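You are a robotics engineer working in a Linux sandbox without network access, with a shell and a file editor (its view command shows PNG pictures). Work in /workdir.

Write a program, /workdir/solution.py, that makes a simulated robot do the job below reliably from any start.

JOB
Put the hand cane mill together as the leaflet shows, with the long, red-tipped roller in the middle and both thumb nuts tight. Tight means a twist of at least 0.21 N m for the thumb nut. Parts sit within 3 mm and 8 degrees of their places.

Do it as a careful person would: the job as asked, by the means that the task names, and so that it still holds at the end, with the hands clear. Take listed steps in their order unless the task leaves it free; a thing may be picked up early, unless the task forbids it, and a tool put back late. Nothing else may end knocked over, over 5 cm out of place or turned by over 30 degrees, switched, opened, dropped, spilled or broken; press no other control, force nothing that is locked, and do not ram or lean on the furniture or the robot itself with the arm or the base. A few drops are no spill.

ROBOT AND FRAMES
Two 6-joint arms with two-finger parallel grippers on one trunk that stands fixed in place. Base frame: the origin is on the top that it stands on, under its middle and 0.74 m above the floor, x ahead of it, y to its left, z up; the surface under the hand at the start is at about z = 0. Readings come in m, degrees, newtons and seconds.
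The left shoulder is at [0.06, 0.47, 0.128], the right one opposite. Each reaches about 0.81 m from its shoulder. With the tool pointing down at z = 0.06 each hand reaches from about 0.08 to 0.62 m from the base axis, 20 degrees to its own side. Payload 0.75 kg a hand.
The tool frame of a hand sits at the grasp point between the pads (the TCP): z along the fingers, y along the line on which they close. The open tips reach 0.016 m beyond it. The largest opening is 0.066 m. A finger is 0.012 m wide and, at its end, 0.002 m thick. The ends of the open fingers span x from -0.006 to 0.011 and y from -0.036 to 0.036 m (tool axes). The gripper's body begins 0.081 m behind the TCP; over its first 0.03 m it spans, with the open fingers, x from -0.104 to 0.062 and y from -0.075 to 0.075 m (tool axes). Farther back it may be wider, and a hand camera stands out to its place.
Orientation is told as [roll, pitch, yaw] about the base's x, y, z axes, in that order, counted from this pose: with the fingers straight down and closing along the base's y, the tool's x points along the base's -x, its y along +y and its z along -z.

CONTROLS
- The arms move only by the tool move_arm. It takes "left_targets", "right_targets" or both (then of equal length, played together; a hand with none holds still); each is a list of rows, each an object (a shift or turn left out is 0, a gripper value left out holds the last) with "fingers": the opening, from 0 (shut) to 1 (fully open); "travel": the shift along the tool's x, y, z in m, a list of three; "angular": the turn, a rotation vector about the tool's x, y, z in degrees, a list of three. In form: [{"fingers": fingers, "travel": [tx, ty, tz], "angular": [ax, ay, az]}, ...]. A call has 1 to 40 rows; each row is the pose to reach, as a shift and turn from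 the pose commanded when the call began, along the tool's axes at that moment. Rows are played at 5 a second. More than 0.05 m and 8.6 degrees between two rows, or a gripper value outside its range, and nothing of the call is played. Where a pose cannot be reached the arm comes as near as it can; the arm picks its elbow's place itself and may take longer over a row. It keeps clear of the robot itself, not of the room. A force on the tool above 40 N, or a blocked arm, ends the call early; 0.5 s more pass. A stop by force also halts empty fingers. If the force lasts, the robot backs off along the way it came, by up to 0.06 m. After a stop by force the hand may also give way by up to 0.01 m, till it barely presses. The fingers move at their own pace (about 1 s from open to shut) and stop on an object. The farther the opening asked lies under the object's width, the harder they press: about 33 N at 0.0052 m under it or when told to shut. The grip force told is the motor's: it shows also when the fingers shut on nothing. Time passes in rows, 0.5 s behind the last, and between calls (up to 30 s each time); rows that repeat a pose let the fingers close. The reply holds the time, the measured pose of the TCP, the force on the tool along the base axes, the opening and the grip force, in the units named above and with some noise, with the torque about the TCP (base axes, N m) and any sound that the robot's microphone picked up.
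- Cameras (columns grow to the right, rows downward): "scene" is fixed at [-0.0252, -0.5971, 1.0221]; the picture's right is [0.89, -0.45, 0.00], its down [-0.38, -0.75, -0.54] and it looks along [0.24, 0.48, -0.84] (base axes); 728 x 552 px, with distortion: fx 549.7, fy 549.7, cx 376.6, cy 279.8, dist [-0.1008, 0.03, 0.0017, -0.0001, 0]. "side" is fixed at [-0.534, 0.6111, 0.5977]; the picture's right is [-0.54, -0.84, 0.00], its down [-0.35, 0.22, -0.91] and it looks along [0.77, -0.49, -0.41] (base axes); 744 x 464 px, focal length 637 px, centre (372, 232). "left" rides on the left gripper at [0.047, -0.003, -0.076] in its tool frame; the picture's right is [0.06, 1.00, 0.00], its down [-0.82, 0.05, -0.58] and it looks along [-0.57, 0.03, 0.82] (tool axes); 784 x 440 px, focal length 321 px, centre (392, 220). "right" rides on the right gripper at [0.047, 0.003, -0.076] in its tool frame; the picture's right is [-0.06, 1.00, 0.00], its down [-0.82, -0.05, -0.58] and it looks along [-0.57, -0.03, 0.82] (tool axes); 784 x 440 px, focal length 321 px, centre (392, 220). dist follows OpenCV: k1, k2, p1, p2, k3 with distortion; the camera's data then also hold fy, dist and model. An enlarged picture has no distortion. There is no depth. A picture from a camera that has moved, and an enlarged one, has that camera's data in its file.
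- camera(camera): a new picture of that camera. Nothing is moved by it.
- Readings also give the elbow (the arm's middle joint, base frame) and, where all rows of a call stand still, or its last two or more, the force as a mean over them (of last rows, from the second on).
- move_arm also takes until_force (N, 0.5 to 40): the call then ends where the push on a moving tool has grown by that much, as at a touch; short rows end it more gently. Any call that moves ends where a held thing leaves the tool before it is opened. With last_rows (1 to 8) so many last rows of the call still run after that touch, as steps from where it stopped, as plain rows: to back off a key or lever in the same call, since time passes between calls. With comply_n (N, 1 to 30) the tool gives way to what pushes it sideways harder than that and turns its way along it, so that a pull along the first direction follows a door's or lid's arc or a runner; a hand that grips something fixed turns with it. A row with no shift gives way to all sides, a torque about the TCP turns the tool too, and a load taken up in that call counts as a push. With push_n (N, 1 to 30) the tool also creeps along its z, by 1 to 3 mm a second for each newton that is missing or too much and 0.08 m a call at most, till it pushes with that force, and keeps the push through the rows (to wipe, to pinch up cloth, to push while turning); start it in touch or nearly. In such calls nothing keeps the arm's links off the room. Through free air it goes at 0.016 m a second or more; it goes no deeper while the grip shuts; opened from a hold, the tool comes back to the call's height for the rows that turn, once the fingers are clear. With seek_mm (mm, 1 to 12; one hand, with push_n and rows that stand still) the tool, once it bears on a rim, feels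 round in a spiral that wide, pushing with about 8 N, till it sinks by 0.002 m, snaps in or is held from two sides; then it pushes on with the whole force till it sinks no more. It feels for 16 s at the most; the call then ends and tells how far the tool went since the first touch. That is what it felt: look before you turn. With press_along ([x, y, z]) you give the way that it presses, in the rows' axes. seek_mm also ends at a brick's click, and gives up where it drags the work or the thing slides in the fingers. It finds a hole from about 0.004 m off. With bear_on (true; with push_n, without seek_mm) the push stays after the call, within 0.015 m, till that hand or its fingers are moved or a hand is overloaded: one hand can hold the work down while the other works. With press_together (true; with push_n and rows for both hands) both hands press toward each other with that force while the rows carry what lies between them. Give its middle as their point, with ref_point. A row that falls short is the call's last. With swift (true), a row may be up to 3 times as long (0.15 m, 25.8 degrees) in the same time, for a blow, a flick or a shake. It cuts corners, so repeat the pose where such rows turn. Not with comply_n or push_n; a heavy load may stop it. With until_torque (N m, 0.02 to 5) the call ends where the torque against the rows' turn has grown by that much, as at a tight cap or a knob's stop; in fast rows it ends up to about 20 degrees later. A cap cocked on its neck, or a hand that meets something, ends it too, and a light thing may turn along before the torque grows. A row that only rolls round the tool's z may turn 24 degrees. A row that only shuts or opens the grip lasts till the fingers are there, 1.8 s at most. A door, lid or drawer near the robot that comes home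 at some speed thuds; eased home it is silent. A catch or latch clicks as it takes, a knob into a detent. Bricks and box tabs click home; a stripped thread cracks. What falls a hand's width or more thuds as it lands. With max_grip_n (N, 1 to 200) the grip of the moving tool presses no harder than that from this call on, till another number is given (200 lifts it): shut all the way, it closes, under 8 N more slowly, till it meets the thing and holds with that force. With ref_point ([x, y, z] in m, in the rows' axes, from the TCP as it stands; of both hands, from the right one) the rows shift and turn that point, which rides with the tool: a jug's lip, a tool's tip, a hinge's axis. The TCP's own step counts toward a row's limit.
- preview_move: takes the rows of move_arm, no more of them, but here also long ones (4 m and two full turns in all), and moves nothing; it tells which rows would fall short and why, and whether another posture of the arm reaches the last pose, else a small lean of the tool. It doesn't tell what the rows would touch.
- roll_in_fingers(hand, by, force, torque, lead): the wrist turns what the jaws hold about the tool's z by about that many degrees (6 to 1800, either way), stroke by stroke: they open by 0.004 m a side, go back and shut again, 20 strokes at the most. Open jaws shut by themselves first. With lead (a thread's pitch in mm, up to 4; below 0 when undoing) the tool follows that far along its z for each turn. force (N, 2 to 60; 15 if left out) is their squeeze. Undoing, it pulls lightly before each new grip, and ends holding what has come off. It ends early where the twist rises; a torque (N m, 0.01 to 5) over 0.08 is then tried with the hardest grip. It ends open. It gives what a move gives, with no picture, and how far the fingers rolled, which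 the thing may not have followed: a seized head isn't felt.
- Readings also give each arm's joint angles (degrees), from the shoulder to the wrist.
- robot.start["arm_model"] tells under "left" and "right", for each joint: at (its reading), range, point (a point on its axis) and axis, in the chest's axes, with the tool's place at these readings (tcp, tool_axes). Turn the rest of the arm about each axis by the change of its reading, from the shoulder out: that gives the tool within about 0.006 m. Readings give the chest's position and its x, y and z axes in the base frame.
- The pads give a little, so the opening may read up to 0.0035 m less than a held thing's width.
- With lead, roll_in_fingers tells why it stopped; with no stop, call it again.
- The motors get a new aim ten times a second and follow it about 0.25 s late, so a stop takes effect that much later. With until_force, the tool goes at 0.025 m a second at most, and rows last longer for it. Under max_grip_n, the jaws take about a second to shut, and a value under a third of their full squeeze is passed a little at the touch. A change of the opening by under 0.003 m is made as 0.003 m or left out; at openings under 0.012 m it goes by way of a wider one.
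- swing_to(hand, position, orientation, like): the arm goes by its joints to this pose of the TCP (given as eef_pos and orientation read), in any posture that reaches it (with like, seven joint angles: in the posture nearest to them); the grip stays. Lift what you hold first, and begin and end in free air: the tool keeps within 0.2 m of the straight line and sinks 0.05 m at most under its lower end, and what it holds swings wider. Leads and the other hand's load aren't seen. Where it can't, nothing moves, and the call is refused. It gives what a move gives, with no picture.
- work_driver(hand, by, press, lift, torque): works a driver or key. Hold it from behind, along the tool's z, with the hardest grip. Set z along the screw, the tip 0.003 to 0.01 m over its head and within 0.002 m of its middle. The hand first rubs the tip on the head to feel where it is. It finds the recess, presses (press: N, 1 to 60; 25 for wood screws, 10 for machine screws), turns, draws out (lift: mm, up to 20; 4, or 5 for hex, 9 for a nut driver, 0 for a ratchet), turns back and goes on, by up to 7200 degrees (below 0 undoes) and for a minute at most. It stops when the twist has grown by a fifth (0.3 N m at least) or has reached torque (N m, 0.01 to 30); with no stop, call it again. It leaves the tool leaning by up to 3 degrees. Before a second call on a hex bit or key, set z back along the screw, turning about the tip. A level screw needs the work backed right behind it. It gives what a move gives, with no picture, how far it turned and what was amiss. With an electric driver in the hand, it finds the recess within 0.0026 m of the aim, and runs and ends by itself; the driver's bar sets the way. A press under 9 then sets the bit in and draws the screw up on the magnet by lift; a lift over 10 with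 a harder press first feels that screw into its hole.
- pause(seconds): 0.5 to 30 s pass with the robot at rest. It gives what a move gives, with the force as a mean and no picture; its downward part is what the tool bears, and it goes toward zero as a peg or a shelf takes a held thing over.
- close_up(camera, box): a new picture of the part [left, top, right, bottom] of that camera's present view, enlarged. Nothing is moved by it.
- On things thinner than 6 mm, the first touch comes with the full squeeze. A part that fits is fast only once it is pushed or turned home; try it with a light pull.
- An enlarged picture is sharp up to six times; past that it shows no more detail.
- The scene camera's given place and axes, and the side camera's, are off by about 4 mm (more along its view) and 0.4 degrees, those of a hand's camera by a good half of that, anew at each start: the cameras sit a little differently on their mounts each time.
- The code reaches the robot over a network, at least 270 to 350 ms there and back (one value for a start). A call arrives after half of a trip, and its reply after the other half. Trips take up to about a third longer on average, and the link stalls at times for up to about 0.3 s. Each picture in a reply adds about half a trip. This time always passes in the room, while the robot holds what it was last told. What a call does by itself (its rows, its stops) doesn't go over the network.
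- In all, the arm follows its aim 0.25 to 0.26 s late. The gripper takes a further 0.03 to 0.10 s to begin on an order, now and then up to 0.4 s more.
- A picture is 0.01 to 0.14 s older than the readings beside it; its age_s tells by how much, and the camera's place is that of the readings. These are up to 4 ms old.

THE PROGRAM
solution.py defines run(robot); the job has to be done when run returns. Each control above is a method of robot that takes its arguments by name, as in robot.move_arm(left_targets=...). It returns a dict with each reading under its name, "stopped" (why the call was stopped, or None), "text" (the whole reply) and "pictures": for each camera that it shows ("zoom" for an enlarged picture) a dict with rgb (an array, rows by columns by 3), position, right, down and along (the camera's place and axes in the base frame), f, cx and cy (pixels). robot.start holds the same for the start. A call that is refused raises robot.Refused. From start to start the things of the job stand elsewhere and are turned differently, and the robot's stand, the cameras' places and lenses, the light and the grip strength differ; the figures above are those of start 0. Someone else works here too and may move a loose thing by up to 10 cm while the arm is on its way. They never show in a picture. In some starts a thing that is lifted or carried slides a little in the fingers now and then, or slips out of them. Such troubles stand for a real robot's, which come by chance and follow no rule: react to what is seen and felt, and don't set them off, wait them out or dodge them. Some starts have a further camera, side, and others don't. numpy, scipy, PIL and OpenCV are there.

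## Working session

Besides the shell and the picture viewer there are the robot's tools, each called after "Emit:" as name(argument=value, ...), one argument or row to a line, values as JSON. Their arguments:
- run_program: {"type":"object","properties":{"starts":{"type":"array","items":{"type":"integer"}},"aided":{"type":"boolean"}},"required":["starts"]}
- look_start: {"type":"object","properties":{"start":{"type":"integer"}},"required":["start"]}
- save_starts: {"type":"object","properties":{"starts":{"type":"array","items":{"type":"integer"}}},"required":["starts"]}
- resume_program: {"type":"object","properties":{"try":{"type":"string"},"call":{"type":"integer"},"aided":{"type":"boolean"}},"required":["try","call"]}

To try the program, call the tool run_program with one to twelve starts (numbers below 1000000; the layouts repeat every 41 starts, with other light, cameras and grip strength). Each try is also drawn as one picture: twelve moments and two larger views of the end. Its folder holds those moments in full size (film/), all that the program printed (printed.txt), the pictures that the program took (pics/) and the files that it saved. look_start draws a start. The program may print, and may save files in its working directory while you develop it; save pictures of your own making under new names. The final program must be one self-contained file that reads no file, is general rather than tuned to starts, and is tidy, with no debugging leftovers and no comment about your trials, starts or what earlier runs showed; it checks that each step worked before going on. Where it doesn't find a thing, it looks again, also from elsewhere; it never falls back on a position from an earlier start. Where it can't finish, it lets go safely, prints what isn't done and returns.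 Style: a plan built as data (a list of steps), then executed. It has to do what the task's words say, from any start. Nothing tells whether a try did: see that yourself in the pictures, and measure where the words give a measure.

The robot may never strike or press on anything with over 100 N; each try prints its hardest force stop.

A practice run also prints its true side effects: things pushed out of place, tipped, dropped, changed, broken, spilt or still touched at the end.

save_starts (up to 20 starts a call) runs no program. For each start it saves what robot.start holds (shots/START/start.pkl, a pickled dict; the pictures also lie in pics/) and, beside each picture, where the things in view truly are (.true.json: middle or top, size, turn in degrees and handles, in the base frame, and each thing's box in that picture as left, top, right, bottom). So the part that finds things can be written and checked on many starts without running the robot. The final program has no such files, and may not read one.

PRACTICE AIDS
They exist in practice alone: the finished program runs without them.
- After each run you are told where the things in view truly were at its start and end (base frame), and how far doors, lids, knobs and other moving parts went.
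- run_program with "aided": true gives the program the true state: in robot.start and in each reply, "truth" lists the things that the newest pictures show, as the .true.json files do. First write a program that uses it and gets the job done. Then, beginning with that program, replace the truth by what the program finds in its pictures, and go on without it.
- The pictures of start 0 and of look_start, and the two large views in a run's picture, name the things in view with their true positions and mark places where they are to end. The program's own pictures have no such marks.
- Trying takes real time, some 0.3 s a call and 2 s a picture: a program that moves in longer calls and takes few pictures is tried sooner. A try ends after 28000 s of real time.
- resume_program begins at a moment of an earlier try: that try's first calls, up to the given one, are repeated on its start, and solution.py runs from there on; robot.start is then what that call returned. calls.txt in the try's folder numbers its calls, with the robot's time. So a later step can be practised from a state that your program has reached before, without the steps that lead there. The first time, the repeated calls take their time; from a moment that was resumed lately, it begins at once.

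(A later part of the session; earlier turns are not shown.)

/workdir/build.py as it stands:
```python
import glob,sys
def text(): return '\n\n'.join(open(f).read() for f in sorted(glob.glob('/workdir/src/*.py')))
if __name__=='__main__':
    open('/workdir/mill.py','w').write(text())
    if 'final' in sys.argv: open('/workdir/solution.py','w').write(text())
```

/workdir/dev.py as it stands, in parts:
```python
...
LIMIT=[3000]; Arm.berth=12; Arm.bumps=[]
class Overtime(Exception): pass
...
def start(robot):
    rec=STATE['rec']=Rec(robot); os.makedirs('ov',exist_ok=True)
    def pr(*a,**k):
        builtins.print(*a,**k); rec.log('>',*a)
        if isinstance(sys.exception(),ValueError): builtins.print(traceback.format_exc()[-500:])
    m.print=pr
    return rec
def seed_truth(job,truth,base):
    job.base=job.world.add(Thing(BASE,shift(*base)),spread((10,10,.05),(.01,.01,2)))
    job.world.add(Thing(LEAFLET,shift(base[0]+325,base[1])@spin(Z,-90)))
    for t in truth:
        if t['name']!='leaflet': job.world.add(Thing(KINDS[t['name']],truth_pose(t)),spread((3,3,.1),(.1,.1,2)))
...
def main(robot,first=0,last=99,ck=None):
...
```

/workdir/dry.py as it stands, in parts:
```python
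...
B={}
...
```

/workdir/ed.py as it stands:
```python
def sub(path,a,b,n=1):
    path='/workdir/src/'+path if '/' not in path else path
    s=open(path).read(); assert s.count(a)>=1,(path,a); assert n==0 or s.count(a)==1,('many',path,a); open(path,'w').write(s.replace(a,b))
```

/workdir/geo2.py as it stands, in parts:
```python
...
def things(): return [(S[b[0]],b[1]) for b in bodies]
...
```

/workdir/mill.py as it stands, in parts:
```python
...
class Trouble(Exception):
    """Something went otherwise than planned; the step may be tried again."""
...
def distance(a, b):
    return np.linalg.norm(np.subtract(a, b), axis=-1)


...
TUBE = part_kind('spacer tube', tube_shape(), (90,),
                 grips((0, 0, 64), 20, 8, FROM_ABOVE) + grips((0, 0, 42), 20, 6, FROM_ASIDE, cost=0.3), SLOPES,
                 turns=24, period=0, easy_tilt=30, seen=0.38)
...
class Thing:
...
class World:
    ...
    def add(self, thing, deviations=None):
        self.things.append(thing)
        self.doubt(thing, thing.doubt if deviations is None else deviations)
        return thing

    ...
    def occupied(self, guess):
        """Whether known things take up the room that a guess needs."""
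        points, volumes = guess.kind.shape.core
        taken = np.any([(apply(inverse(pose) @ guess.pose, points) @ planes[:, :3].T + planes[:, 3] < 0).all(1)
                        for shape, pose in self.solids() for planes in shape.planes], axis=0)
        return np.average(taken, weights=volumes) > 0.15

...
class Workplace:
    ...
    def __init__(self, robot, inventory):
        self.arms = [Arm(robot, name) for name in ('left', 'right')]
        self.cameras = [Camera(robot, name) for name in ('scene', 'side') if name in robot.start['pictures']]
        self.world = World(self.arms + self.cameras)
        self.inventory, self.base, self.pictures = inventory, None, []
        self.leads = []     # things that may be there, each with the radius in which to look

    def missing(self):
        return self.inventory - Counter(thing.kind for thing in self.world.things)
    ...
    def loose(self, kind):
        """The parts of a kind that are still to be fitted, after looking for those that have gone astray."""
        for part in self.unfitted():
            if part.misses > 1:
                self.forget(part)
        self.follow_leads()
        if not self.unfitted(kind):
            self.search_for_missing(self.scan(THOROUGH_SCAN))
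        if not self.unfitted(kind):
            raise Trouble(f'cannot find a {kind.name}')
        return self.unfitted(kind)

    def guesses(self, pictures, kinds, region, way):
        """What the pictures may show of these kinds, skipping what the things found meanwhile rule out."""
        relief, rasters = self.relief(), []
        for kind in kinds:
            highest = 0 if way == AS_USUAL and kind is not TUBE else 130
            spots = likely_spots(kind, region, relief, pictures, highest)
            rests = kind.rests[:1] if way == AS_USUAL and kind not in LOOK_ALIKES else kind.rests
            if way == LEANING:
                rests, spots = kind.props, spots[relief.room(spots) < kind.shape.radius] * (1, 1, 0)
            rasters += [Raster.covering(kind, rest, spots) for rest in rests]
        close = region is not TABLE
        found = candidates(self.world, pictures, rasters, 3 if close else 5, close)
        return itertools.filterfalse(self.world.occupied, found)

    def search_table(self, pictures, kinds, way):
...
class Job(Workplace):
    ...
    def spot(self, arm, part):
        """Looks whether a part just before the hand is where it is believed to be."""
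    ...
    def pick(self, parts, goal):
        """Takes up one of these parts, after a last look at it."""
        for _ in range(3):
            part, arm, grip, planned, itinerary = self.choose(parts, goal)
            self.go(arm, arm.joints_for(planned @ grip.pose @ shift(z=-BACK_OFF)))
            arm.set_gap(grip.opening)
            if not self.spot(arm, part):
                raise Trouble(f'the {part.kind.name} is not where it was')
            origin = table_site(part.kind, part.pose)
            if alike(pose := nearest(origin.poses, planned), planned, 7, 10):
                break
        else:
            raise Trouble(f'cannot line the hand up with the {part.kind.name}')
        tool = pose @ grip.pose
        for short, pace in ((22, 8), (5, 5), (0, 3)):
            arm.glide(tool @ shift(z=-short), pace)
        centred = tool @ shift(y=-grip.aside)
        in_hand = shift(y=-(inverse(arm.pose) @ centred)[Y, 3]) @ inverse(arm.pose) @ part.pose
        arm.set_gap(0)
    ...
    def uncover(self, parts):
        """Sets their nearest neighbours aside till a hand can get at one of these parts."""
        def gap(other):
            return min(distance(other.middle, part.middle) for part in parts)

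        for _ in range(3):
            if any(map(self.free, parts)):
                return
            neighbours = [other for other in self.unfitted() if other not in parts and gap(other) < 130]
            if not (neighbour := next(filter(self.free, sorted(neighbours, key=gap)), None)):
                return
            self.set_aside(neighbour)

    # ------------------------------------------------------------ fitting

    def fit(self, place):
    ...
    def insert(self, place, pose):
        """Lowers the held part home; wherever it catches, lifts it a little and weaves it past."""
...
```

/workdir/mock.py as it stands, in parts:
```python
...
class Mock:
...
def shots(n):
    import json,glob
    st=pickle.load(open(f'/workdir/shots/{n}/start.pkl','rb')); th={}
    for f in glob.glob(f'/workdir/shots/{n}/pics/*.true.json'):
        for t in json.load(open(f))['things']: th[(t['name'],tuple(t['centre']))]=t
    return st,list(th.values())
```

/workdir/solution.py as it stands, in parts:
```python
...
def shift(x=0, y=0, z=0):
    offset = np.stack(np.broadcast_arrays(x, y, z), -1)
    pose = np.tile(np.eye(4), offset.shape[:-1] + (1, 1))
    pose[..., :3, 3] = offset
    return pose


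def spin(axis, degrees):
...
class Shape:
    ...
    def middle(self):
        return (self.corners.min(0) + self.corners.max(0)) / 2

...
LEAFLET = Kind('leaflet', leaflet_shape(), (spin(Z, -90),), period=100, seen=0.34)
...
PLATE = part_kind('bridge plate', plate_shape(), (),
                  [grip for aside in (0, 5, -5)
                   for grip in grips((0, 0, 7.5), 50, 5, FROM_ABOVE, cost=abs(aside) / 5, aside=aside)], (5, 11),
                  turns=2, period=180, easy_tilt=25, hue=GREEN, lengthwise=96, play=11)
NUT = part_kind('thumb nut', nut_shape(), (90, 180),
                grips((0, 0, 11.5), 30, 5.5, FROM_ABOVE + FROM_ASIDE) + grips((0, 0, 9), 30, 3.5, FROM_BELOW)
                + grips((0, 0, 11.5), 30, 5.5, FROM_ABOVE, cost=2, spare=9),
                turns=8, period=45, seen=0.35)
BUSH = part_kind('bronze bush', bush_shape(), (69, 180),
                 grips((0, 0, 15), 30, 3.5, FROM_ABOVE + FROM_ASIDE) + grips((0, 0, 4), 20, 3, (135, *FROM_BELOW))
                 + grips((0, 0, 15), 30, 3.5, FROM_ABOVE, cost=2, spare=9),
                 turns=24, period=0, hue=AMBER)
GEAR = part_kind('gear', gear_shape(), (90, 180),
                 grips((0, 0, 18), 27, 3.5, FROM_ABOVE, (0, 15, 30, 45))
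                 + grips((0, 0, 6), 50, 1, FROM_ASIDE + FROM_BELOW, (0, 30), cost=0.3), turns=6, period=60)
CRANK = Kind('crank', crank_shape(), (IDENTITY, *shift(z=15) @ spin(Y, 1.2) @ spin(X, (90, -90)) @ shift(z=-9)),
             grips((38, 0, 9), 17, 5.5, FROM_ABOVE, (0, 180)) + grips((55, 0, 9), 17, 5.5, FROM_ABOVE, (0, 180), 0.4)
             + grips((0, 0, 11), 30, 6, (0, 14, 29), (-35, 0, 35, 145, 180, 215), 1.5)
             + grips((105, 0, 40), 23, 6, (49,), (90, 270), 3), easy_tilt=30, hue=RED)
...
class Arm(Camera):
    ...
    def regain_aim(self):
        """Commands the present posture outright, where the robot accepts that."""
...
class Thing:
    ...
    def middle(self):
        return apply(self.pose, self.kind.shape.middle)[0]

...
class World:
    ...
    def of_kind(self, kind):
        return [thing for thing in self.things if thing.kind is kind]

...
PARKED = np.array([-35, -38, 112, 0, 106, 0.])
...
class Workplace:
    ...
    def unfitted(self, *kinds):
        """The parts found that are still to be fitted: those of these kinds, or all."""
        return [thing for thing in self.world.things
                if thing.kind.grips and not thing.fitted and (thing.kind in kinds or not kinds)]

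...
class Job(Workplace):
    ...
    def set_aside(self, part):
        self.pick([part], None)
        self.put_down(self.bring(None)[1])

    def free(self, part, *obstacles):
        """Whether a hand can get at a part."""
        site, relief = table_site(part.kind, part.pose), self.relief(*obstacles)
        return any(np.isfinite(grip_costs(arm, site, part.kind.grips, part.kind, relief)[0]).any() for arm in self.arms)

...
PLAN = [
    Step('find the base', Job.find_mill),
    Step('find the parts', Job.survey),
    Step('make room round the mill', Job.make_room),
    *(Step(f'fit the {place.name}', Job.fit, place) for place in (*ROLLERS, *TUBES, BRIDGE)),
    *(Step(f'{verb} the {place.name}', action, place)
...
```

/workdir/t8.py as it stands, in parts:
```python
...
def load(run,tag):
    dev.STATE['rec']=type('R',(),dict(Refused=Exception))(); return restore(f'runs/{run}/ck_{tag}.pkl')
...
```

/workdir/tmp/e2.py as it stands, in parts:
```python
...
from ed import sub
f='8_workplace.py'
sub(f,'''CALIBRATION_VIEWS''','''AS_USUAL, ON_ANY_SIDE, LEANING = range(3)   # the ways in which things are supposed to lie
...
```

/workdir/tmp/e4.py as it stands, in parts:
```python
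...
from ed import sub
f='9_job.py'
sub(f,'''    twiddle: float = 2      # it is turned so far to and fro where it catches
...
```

```bash
cd /workdir && cat > t94.py <<'E'
from dry import *
for n in (12,):
    st,th=shots(n); rb=Mock(st); job=Job(rb,PLAN); rb.width=20
    seed_truth(job,th,B[n]); l=LF[str(n)]; job.world.of_kind(LEAFLET)[0].pose=shift(l[0],l[1])@spin(Z,l[2]); job.inventory=Counter(t.kind for t in job.world.things)
    for a in job.arms: a.joints=PARKED; a.regain_aim()
    for k in (NUT,GEAR,PLATE,CRANK,BUSH):
        p=min(job.unfitted(k),key=lambda p:np.linalg.norm(p.middle[:2]-(82,-25))); a=p.middle.round()
        job.set_aside(p); print(k.name,a,p.middle.round(),job.free(p,job.finished_mill))
E
timeout 100 python3 t94.py; cat tmp/dry1.txt; python3 build.py final; cp solution.py final_063.py; awk 'length>120' solution.py; python3 -c "import solution; print(len(solution.PLAN))"
```

```text
thumb nut [ 82. -25.   8.] [ 480. -470.    8.] True
gear [  18. -244.   11.] [ 470. -370.   11.] True
12 (250, 0) 16 l7 l0 l14 l0 l7>r7 r7 r7>l7 r29 l7 l0 l14 r7 r14 r29 r7 t 1187 calls 397 cpu 20
13 (200, -50) 16 *gearr21 l21 l14 l45>r7 l0 l7>r0 r0 l7 r0 l0>r0 l7 l14>r0 r0 r7 r0 r29>r0 t 1392 calls 471 cpu 28
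16 (200, -150) 16 *gearr37>*gearr14 r7 l0>r7 l0>r7 r7 r21 r0 r0 r0 l0>r0 l0>r0 l0>r0 r0 r0 r0 r0 t 1494 calls 495 cpu 24
21
Traceback (most recent call last):
  File "/workdir/t94.py", line 8, in <module>
    job.set_aside(p); print(k.name,a,p.middle.round(),job.free(p,job.finished_mill))
    ~~~~~~~~~~~~~^^^
  File "/workdir/mill.py", line 2024, in set_aside
    self.pick([part], None)
    ~~~~~~~~~^^^^^^^^^^^^^^
  File "/workdir/mill.py", line 1919, in pick
    part, arm, grip, planned, itinerary = self.choose(parts, goal)
                                          ~~~~~~~~~~~^^^^^^^^^^^^^
  File "/workdir/dry.py", line 14, in choose
    r=_c(s,*p); s.robot.width=r[2].width; LOG.append(f"{'' if p[1] else '*'+r[0].kind.name[-4:]}{r[1].name[0]}{180-lean(r[2].pose):.0f}"); return r
  File "/workdir/mill.py", line 1903, in choose
    raise Trouble(f'cannot get at a {kind.name}')
mill.Trouble: cannot get at a bridge plate
```

Emit:
run_program(
  starts=[81,135,101,102,103,104],
)

```text
start 81: the program ran to its end; ended at 2315 s after 845 calls; force stops 0; side effects: none; picture: runs/063_start81/film.png
truly, at the start (base frame, m): bronze bush middle [0.173, 0.099, 0.009], turned -129.0 degrees; short roller middle [0.279, 0.106, 0.064], turned -106.0 degrees; gear middle [0.246, -0.324, 0.011], turned -40.0 degrees; bronze bush middle [0.241, 0.409, 0.009], turned 69.0 degrees; long roller middle [0.563, 0.308, 0.024], turned -91.0 degrees; gear middle [0.165, -0.212, 0.011], turned 71.0 degrees; bronze bush middle [0.171, -0.059, 0.009], turned -51.0 degrees; short roller middle [0.24, 0.237, 0.064], turned 66.0 degrees; gear middle [0.072, -0.326, 0.011], turned -77.0 degrees; spacer tube middle [0.434, 0.17, 0.062], turned -88.0 degrees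; spacer tube middle [0.436, 0.12, 0.062], turned -88.0 degrees; bridge plate middle [0.433, -0.161, 0.006], turned -102.0 degrees; crank middle [0.461, -0.48, 0.037], turned 62.0 degrees; thumb nut middle [0.36, -0.378, 0.009], turned 77.0 degrees; thumb nut middle [0.294, -0.411, 0.009], turned -158.0 degrees; draining block middle [0.431, 0.26, 0.02], turned -88.0 degrees
truly, at the end (base frame, m): bronze bush middle [0.3, -0.051, 0.118], turned -177.0 degrees; short roller middle [0.3, -0.051, 0.084], turned -104.0 degrees; gear middle [0.3, -0.05, 0.138], turned 16.0 degrees; bronze bush middle [0.3, -0.15, 0.118], turned 0.0 degrees; long roller middle [0.3, -0.1, 0.095], turned -90.0 degrees; gear middle [0.301, -0.1, 0.138], turned -30.0 degrees; bronze bush middle [0.301, -0.1, 0.118], turned -69.0 degrees; short roller middle [0.3, -0.149, 0.084], turned -30.0 degrees; gear middle [0.3, -0.15, 0.138], turned -30.0 degrees; spacer tube middle [0.3, -0.205, 0.07], turned 172.0 degrees; spacer tube middle [0.3, 0.005, 0.07], turned -129.0 degrees; bridge plate middle [0.3, -0.1, 0.115], turned -90.0 degrees; crank middle [0.3, -0.153, 0.184], turned -90.0 degrees; thumb nut middle [0.3, -0.205, 0.13], turned 74.0 degrees; thumb nut middle [0.3, 0.005, 0.13], turned -153.0 degrees
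Trying to fit the middle gear: right arm stopped: stopped in row 6 (right hand): the held thing left the tool; the commanded pose is now the measured one
The mill is together.

start 135: the program ran to its end; ended at 2007 s after 753 calls; force stops 0; side effects: none; picture: runs/063_start135/film.png
truly, at the start (base frame, m): bronze bush middle [0.15, 0.324, 0.009], turned -153.0 degrees; short roller middle [0.236, 0.165, 0.064], turned 136.0 degrees; gear middle [0.42, -0.284, 0.011], turned 33.0 degrees; bronze bush middle [0.472, 0.418, 0.009], turned -175.0 degrees; long roller middle [0.428, 0.085, 0.075], turned -17.0 degrees; gear middle [0.018, -0.244, 0.011], turned -128.0 degrees; bronze bush middle [0.349, 0.096, 0.009], turned 117.0 degrees; short roller middle [0.244, 0.386, 0.064], turned 3.0 degrees; gear middle [0.239, -0.233, 0.011], turned 102.0 degrees; spacer tube middle [0.375, 0.225, 0.062], turned -90.0 degrees; spacer tube middle [0.375, 0.175, 0.062], turned -90.0 degrees; bridge plate middle [0.405, -0.094, 0.006], turned -77.0 degrees; crank middle [0.357, -0.435, 0.037], turned 9.0 degrees; thumb nut middle [0.082, -0.025, 0.009], turned -55.0 degrees; thumb nut middle [0.172, -0.24, 0.009], turned -44.0 degrees; draining block middle [0.375, 0.315, 0.02], turned -90.0 degrees
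truly, at the end (base frame, m): bronze bush middle [0.25, -0.05, 0.118], turned 48.0 degrees; short roller middle [0.25, 0.05, 0.084], turned 134.0 degrees; gear middle [0.25, 0.05, 0.138], turned 74.0 degrees; bronze bush middle [0.25, 0.0, 0.118], turned 116.0 degrees; long roller middle [0.25, 0.0, 0.095], turned -90.0 degrees; gear middle [0.25, -0.05, 0.138], turned -179.0 degrees; bronze bush middle [0.25, 0.05, 0.118], turned 84.0 degrees; short roller middle [0.25, -0.049, 0.084], turned -59.0 degrees; gear middle [0.25, 0.0, 0.138], turned 90.0 degrees; spacer tube middle [0.25, -0.104, 0.07], turned -81.0 degrees; spacer tube middle [0.25, 0.106, 0.07], turned -126.0 degrees; bridge plate middle [0.249, 0.0, 0.115], turned -90.0 degrees; crank middle [0.25, -0.053, 0.183], turned -90.0 degrees; thumb nut middle [0.25, 0.105, 0.13], turned -69.0 degrees; thumb nut middle [0.25, -0.105, 0.13], turned -62.0 degrees; draining block middle [0.375, 0.315, 0.02], turned -90.0 degrees
Trying to fit the right thumb nut: the thumb nut is not where it was
The mill is together.

start 101: the program ran to its end; ended at 2230 s after 785 calls; force stops 0; side effects: none; picture: runs/063_start101/film.png
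truly, at the start (base frame, m): bronze bush middle [0.153, -0.021, 0.009], turned 19.0 degrees; short roller middle [0.525, 0.376, 0.064], turned 57.0 degrees; gear middle [0.441, -0.364, 0.011], turned -98.0 degrees; bronze bush middle [0.248, 0.245, 0.009], turned -135.0 degrees; long roller middle [0.351, 0.209, 0.075], turned 111.0 degrees; gear middle [0.187, -0.391, 0.011], turned -20.0 degrees; bronze bush middle [0.191, 0.369, 0.009], turned -176.0 degrees; short roller middle [0.31, 0.467, 0.064], turned -126.0 degrees; gear middle [0.218, -0.555, 0.011], turned 175.0 degrees; spacer tube middle [0.425, 0.175, 0.062], turned -90.0 degrees; spacer tube middle [0.425, 0.125, 0.062], turned -90.0 degrees; bridge plate middle [0.461, -0.149, 0.006], turned 83.0 degrees; crank middle [0.295, -0.309, 0.037], turned 84.0 degrees; thumb nut middle [0.179, -0.222, 0.009], turned -137.0 degrees; thumb nut middle [0.362, -0.466, 0.009], turned -103.0 degrees; draining block middle [0.425, 0.265, 0.02], turned -90.0 degrees
truly, at the end (base frame, m): short roller middle [0.3, -0.001, 0.084], turned 16.0 degrees; gear middle [0.301, -0.049, 0.138], turned -90.0 degrees; bronze bush middle [0.3, 0.0, 0.118], turned -143.0 degrees; long roller middle [0.3, -0.05, 0.095], turned 90.0 degrees; gear middle [0.3, -0.099, 0.138], turned 3.0 degrees; bronze bush middle [0.3, -0.099, 0.118], turned 161.0 degrees; short roller middle [0.3, -0.099, 0.084], turned -177.0 degrees; gear middle [0.3, 0.0, 0.138], turned 136.0 degrees; spacer tube middle [0.3, 0.055, 0.07], turned -112.0 degrees; spacer tube middle [0.3, -0.155, 0.07], turned -154.0 degrees; bridge plate middle [0.3, -0.05, 0.115], turned 90.0 degrees; crank middle [0.3, -0.103, 0.184], turned -90.0 degrees; thumb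 nut middle [0.3, -0.155, 0.13], turned 159.0 degrees; thumb nut middle [0.3, 0.055, 0.13], turned -147.0 degrees
The mill is together.

start 102: the program ran to its end; ended at 2076 s after 746 calls; force stops 0; side effects: none; picture: runs/063_start102/film.png
truly, at the start (base frame, m): bronze bush middle [0.186, 0.366, 0.009], turned 123.0 degrees; short roller middle [0.501, 0.258, 0.064], turned -89.0 degrees; gear middle [0.09, -0.114, 0.011], turned 174.0 degrees; bronze bush middle [0.421, 0.057, 0.009], turned 174.0 degrees; long roller middle [0.254, 0.181, 0.075], turned -15.0 degrees; gear middle [0.388, -0.462, 0.011], turned -35.0 degrees; bronze bush middle [0.08, 0.184, 0.009], turned 87.0 degrees; short roller middle [0.261, 0.52, 0.064], turned -47.0 degrees; gear middle [0.167, -0.345, 0.011], turned 57.0 degrees; spacer tube middle [0.375, 0.175, 0.062], turned -90.0 degrees; spacer tube middle [0.375, 0.125, 0.062], turned -90.0 degrees; bridge plate middle [0.402, -0.147, 0.006], turned -87.0 degrees; crank middle [0.3, -0.287, 0.037], turned 64.0 degrees; thumb nut middle [0.161, -0.237, 0.009], turned 63.0 degrees; thumb nut middle [0.451, -0.332, 0.009], turned 176.0 degrees; draining block middle [0.375, 0.265, 0.02], turned -90.0 degrees
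truly, at the end (base frame, m): bronze bush middle [0.25, 0.0, 0.118], turned -113.0 degrees; short roller middle [0.25, -0.001, 0.084], turned -164.0 degrees; gear middle [0.25, -0.099, 0.138], turned 106.0 degrees; bronze bush middle [0.25, -0.049, 0.118], turned -140.0 degrees; long roller middle [0.25, -0.049, 0.095], turned -30.0 degrees; gear middle [0.25, -0.049, 0.138], turned 29.0 degrees; bronze bush middle [0.25, -0.099, 0.118], turned -163.0 degrees; short roller middle [0.25, -0.099, 0.084], turned -134.0 degrees; gear middle [0.25, 0.0, 0.138], turned -104.0 degrees; spacer tube middle [0.25, 0.055, 0.07], turned -112.0 degrees; spacer tube middle [0.25, -0.155, 0.07], turned -53.0 degrees; bridge plate middle [0.251, -0.049, 0.115], turned -90.0 degrees; crank middle [0.25, -0.102, 0.184], turned -90.0 degrees; thumb nut middle [0.25, -0.155, 0.13], turned -19.0 degrees; thumb nut middle [0.25, 0.055, 0.13], turned 149.0 degrees; draining block middle [0.375, 0.265, 0.02], turned -90.0 degrees
The mill is together.

start 103: the program ran to its end; ended at 2313 s after 845 calls; force stops 0; side effects: none; picture: runs/063_start103/film.png
truly, at the start (base frame, m): bronze bush middle [0.186, 0.02, 0.009], turned 162.0 degrees; short roller middle [0.543, 0.12, 0.064], turned 13.0 degrees; gear middle [0.295, -0.459, 0.011], turned -119.0 degrees; bronze bush middle [0.205, 0.081, 0.009], turned 142.0 degrees; long roller middle [0.285, 0.089, 0.024], turned -86.0 degrees; gear middle [0.189, -0.618, 0.011], turned 0.0 degrees; bronze bush middle [0.191, 0.331, 0.009], turned -73.0 degrees; short roller middle [0.267, 0.232, 0.064], turned 149.0 degrees; gear middle [0.431, -0.411, 0.011], turned -15.0 degrees; spacer tube middle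 [0.432, 0.048, 0.062], turned -83.0 degrees; spacer tube middle [0.438, -0.002, 0.062], turned -83.0 degrees; bridge plate middle [0.433, -0.179, 0.006], turned -96.0 degrees; crank middle [0.402, -0.591, 0.037], turned 130.0 degrees; thumb nut middle [0.115, -0.242, 0.009], turned 78.0 degrees; thumb nut middle [0.135, -0.337, 0.009], turned -51.0 degrees; draining block middle [0.421, 0.137, 0.02], turned -83.0 degrees
truly, at the end (base frame, m): bronze bush middle [0.3, -0.15, 0.118], turned 71.0 degrees; short roller middle [0.3, -0.2, 0.084], turned -60.0 degrees; gear middle [0.3, -0.101, 0.138], turned -45.0 degrees; bronze bush middle [0.3, -0.101, 0.118], turned 99.0 degrees; long roller middle [0.3, -0.15, 0.095], turned -32.0 degrees; gear middle [0.3, -0.199, 0.138], turned 120.0 degrees; bronze bush middle [0.3, -0.2, 0.118], turned -119.0 degrees; short roller middle [0.3, -0.101, 0.084], turned 135.0 degrees; gear middle [0.3, -0.15, 0.138], turned 29.0 degrees; spacer tube middle [0.301, -0.255, 0.07], turned -142.0 degrees; spacer tube middle [0.3, -0.045, 0.07], turned -137.0 degrees; bridge plate middle [0.3, -0.151, 0.115], turned -90.0 degrees; crank middle [0.299, -0.203, 0.183], turned -91.0 degrees; thumb nut middle [0.3, -0.045, 0.13], turned -66.0 degrees; thumb nut middle [0.3, -0.255, 0.13], turned -108.0 degrees
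Trying to fit the left roller: right arm stopped: stopped in row 7 (right hand): the held thing left the tool; the commanded pose is now the measured one
The mill is together.

start 104: the program ran to its end; ended at 995 s after 331 calls; force stops 0; side effects: none; picture: runs/063_start104/film.png
truly, at the start (base frame, m): bronze bush middle [0.268, 0.411, 0.009], turned -171.0 degrees; short roller middle [0.519, 0.255, 0.064], turned 174.0 degrees; gear middle [0.123, -0.137, 0.011], turned -90.0 degrees; bronze bush middle [0.041, 0.114, 0.009], turned -6.0 degrees; long roller middle [0.334, 0.061, 0.075], turned 57.0 degrees; gear middle [0.166, -0.595, 0.011], turned -2.0 degrees; bronze bush middle [0.149, 0.033, 0.009], turned 85.0 degrees; short roller middle [0.121, 0.332, 0.064], turned 17.0 degrees; gear middle [0.215, -0.339, 0.011], turned 134.0 degrees; spacer tube middle [0.384, 0.173, 0.062], turned -92.0 degrees; spacer tube middle [0.383, 0.123, 0.062], turned -92.0 degrees; bridge plate middle [0.418, -0.128, 0.006], turned -89.0 degrees; crank middle [0.5, -0.39, 0.037], turned -160.0 degrees; thumb nut middle [0.324, -0.272, 0.009], turned -93.0 degrees; thumb nut middle [0.256, -0.455, 0.009], turned -5.0 degrees; draining block middle [0.387, 0.263, 0.02], turned -92.0 degrees
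truly, at the end (base frame, m): bronze bush middle [0.268, 0.411, 0.009], turned -171.0 degrees; short roller middle [0.25, -0.05, 0.084], turned 104.0 degrees; gear middle [0.123, -0.137, 0.011], turned -90.0 degrees; bronze bush middle [0.041, 0.114, 0.009], turned -6.0 degrees; long roller middle [0.25, -0.1, 0.095], turned 58.0 degrees; gear middle [0.166, -0.595, 0.011], turned -2.0 degrees; bronze bush middle [0.149, 0.033, 0.009], turned 85.0 degrees; short roller middle [0.25, -0.15, 0.084], turned -16.0 degrees; gear middle [0.215, -0.339, 0.011], turned 134.0 degrees; spacer tube middle [0.385, 0.173, 0.062], turned -92.0 degrees; spacer tube middle [0.25, 0.005, 0.07], turned -142.0 degrees; bridge plate middle [0.418, -0.128, 0.006], turned -89.0 degrees; crank middle [0.5, -0.39, 0.037], turned -160.0 degrees; thumb nut middle [0.324, -0.272, 0.009], turned -93.0 degrees; thumb nut middle [0.256, -0.455, 0.009], turned -5.0 degrees
Trying to fit the right spacer tube: the spacer tube is not where it was
Trying to fit the right spacer tube: cannot get at a spacer tube
Trying to fit the right spacer tube: cannot get at a spacer tube
Trying to fit the right spacer tube: cannot get at a spacer tube
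Trying to fit the right spacer tube: cannot get at a spacer tube
Trying to fit the right spacer tube: cannot get at a spacer tube
Trying to fit the right spacer tube: cannot get at a spacer tube
Trying to fit the right spacer tube: cannot get at a spacer tube
Trying to fit the right spacer tube: cannot get at a spacer tube
Not done: fit the right spacer tube; fit the bridge plate; fit the left thumb nut; tighten the left thumb nut; fit the right thumb nut; tighten the right thumb nut; fit the middle bush; fit the left bush; fit the right bush; fit the middle gear; fit the left gear; fit the right gear; fit the crank; take the hands away
```

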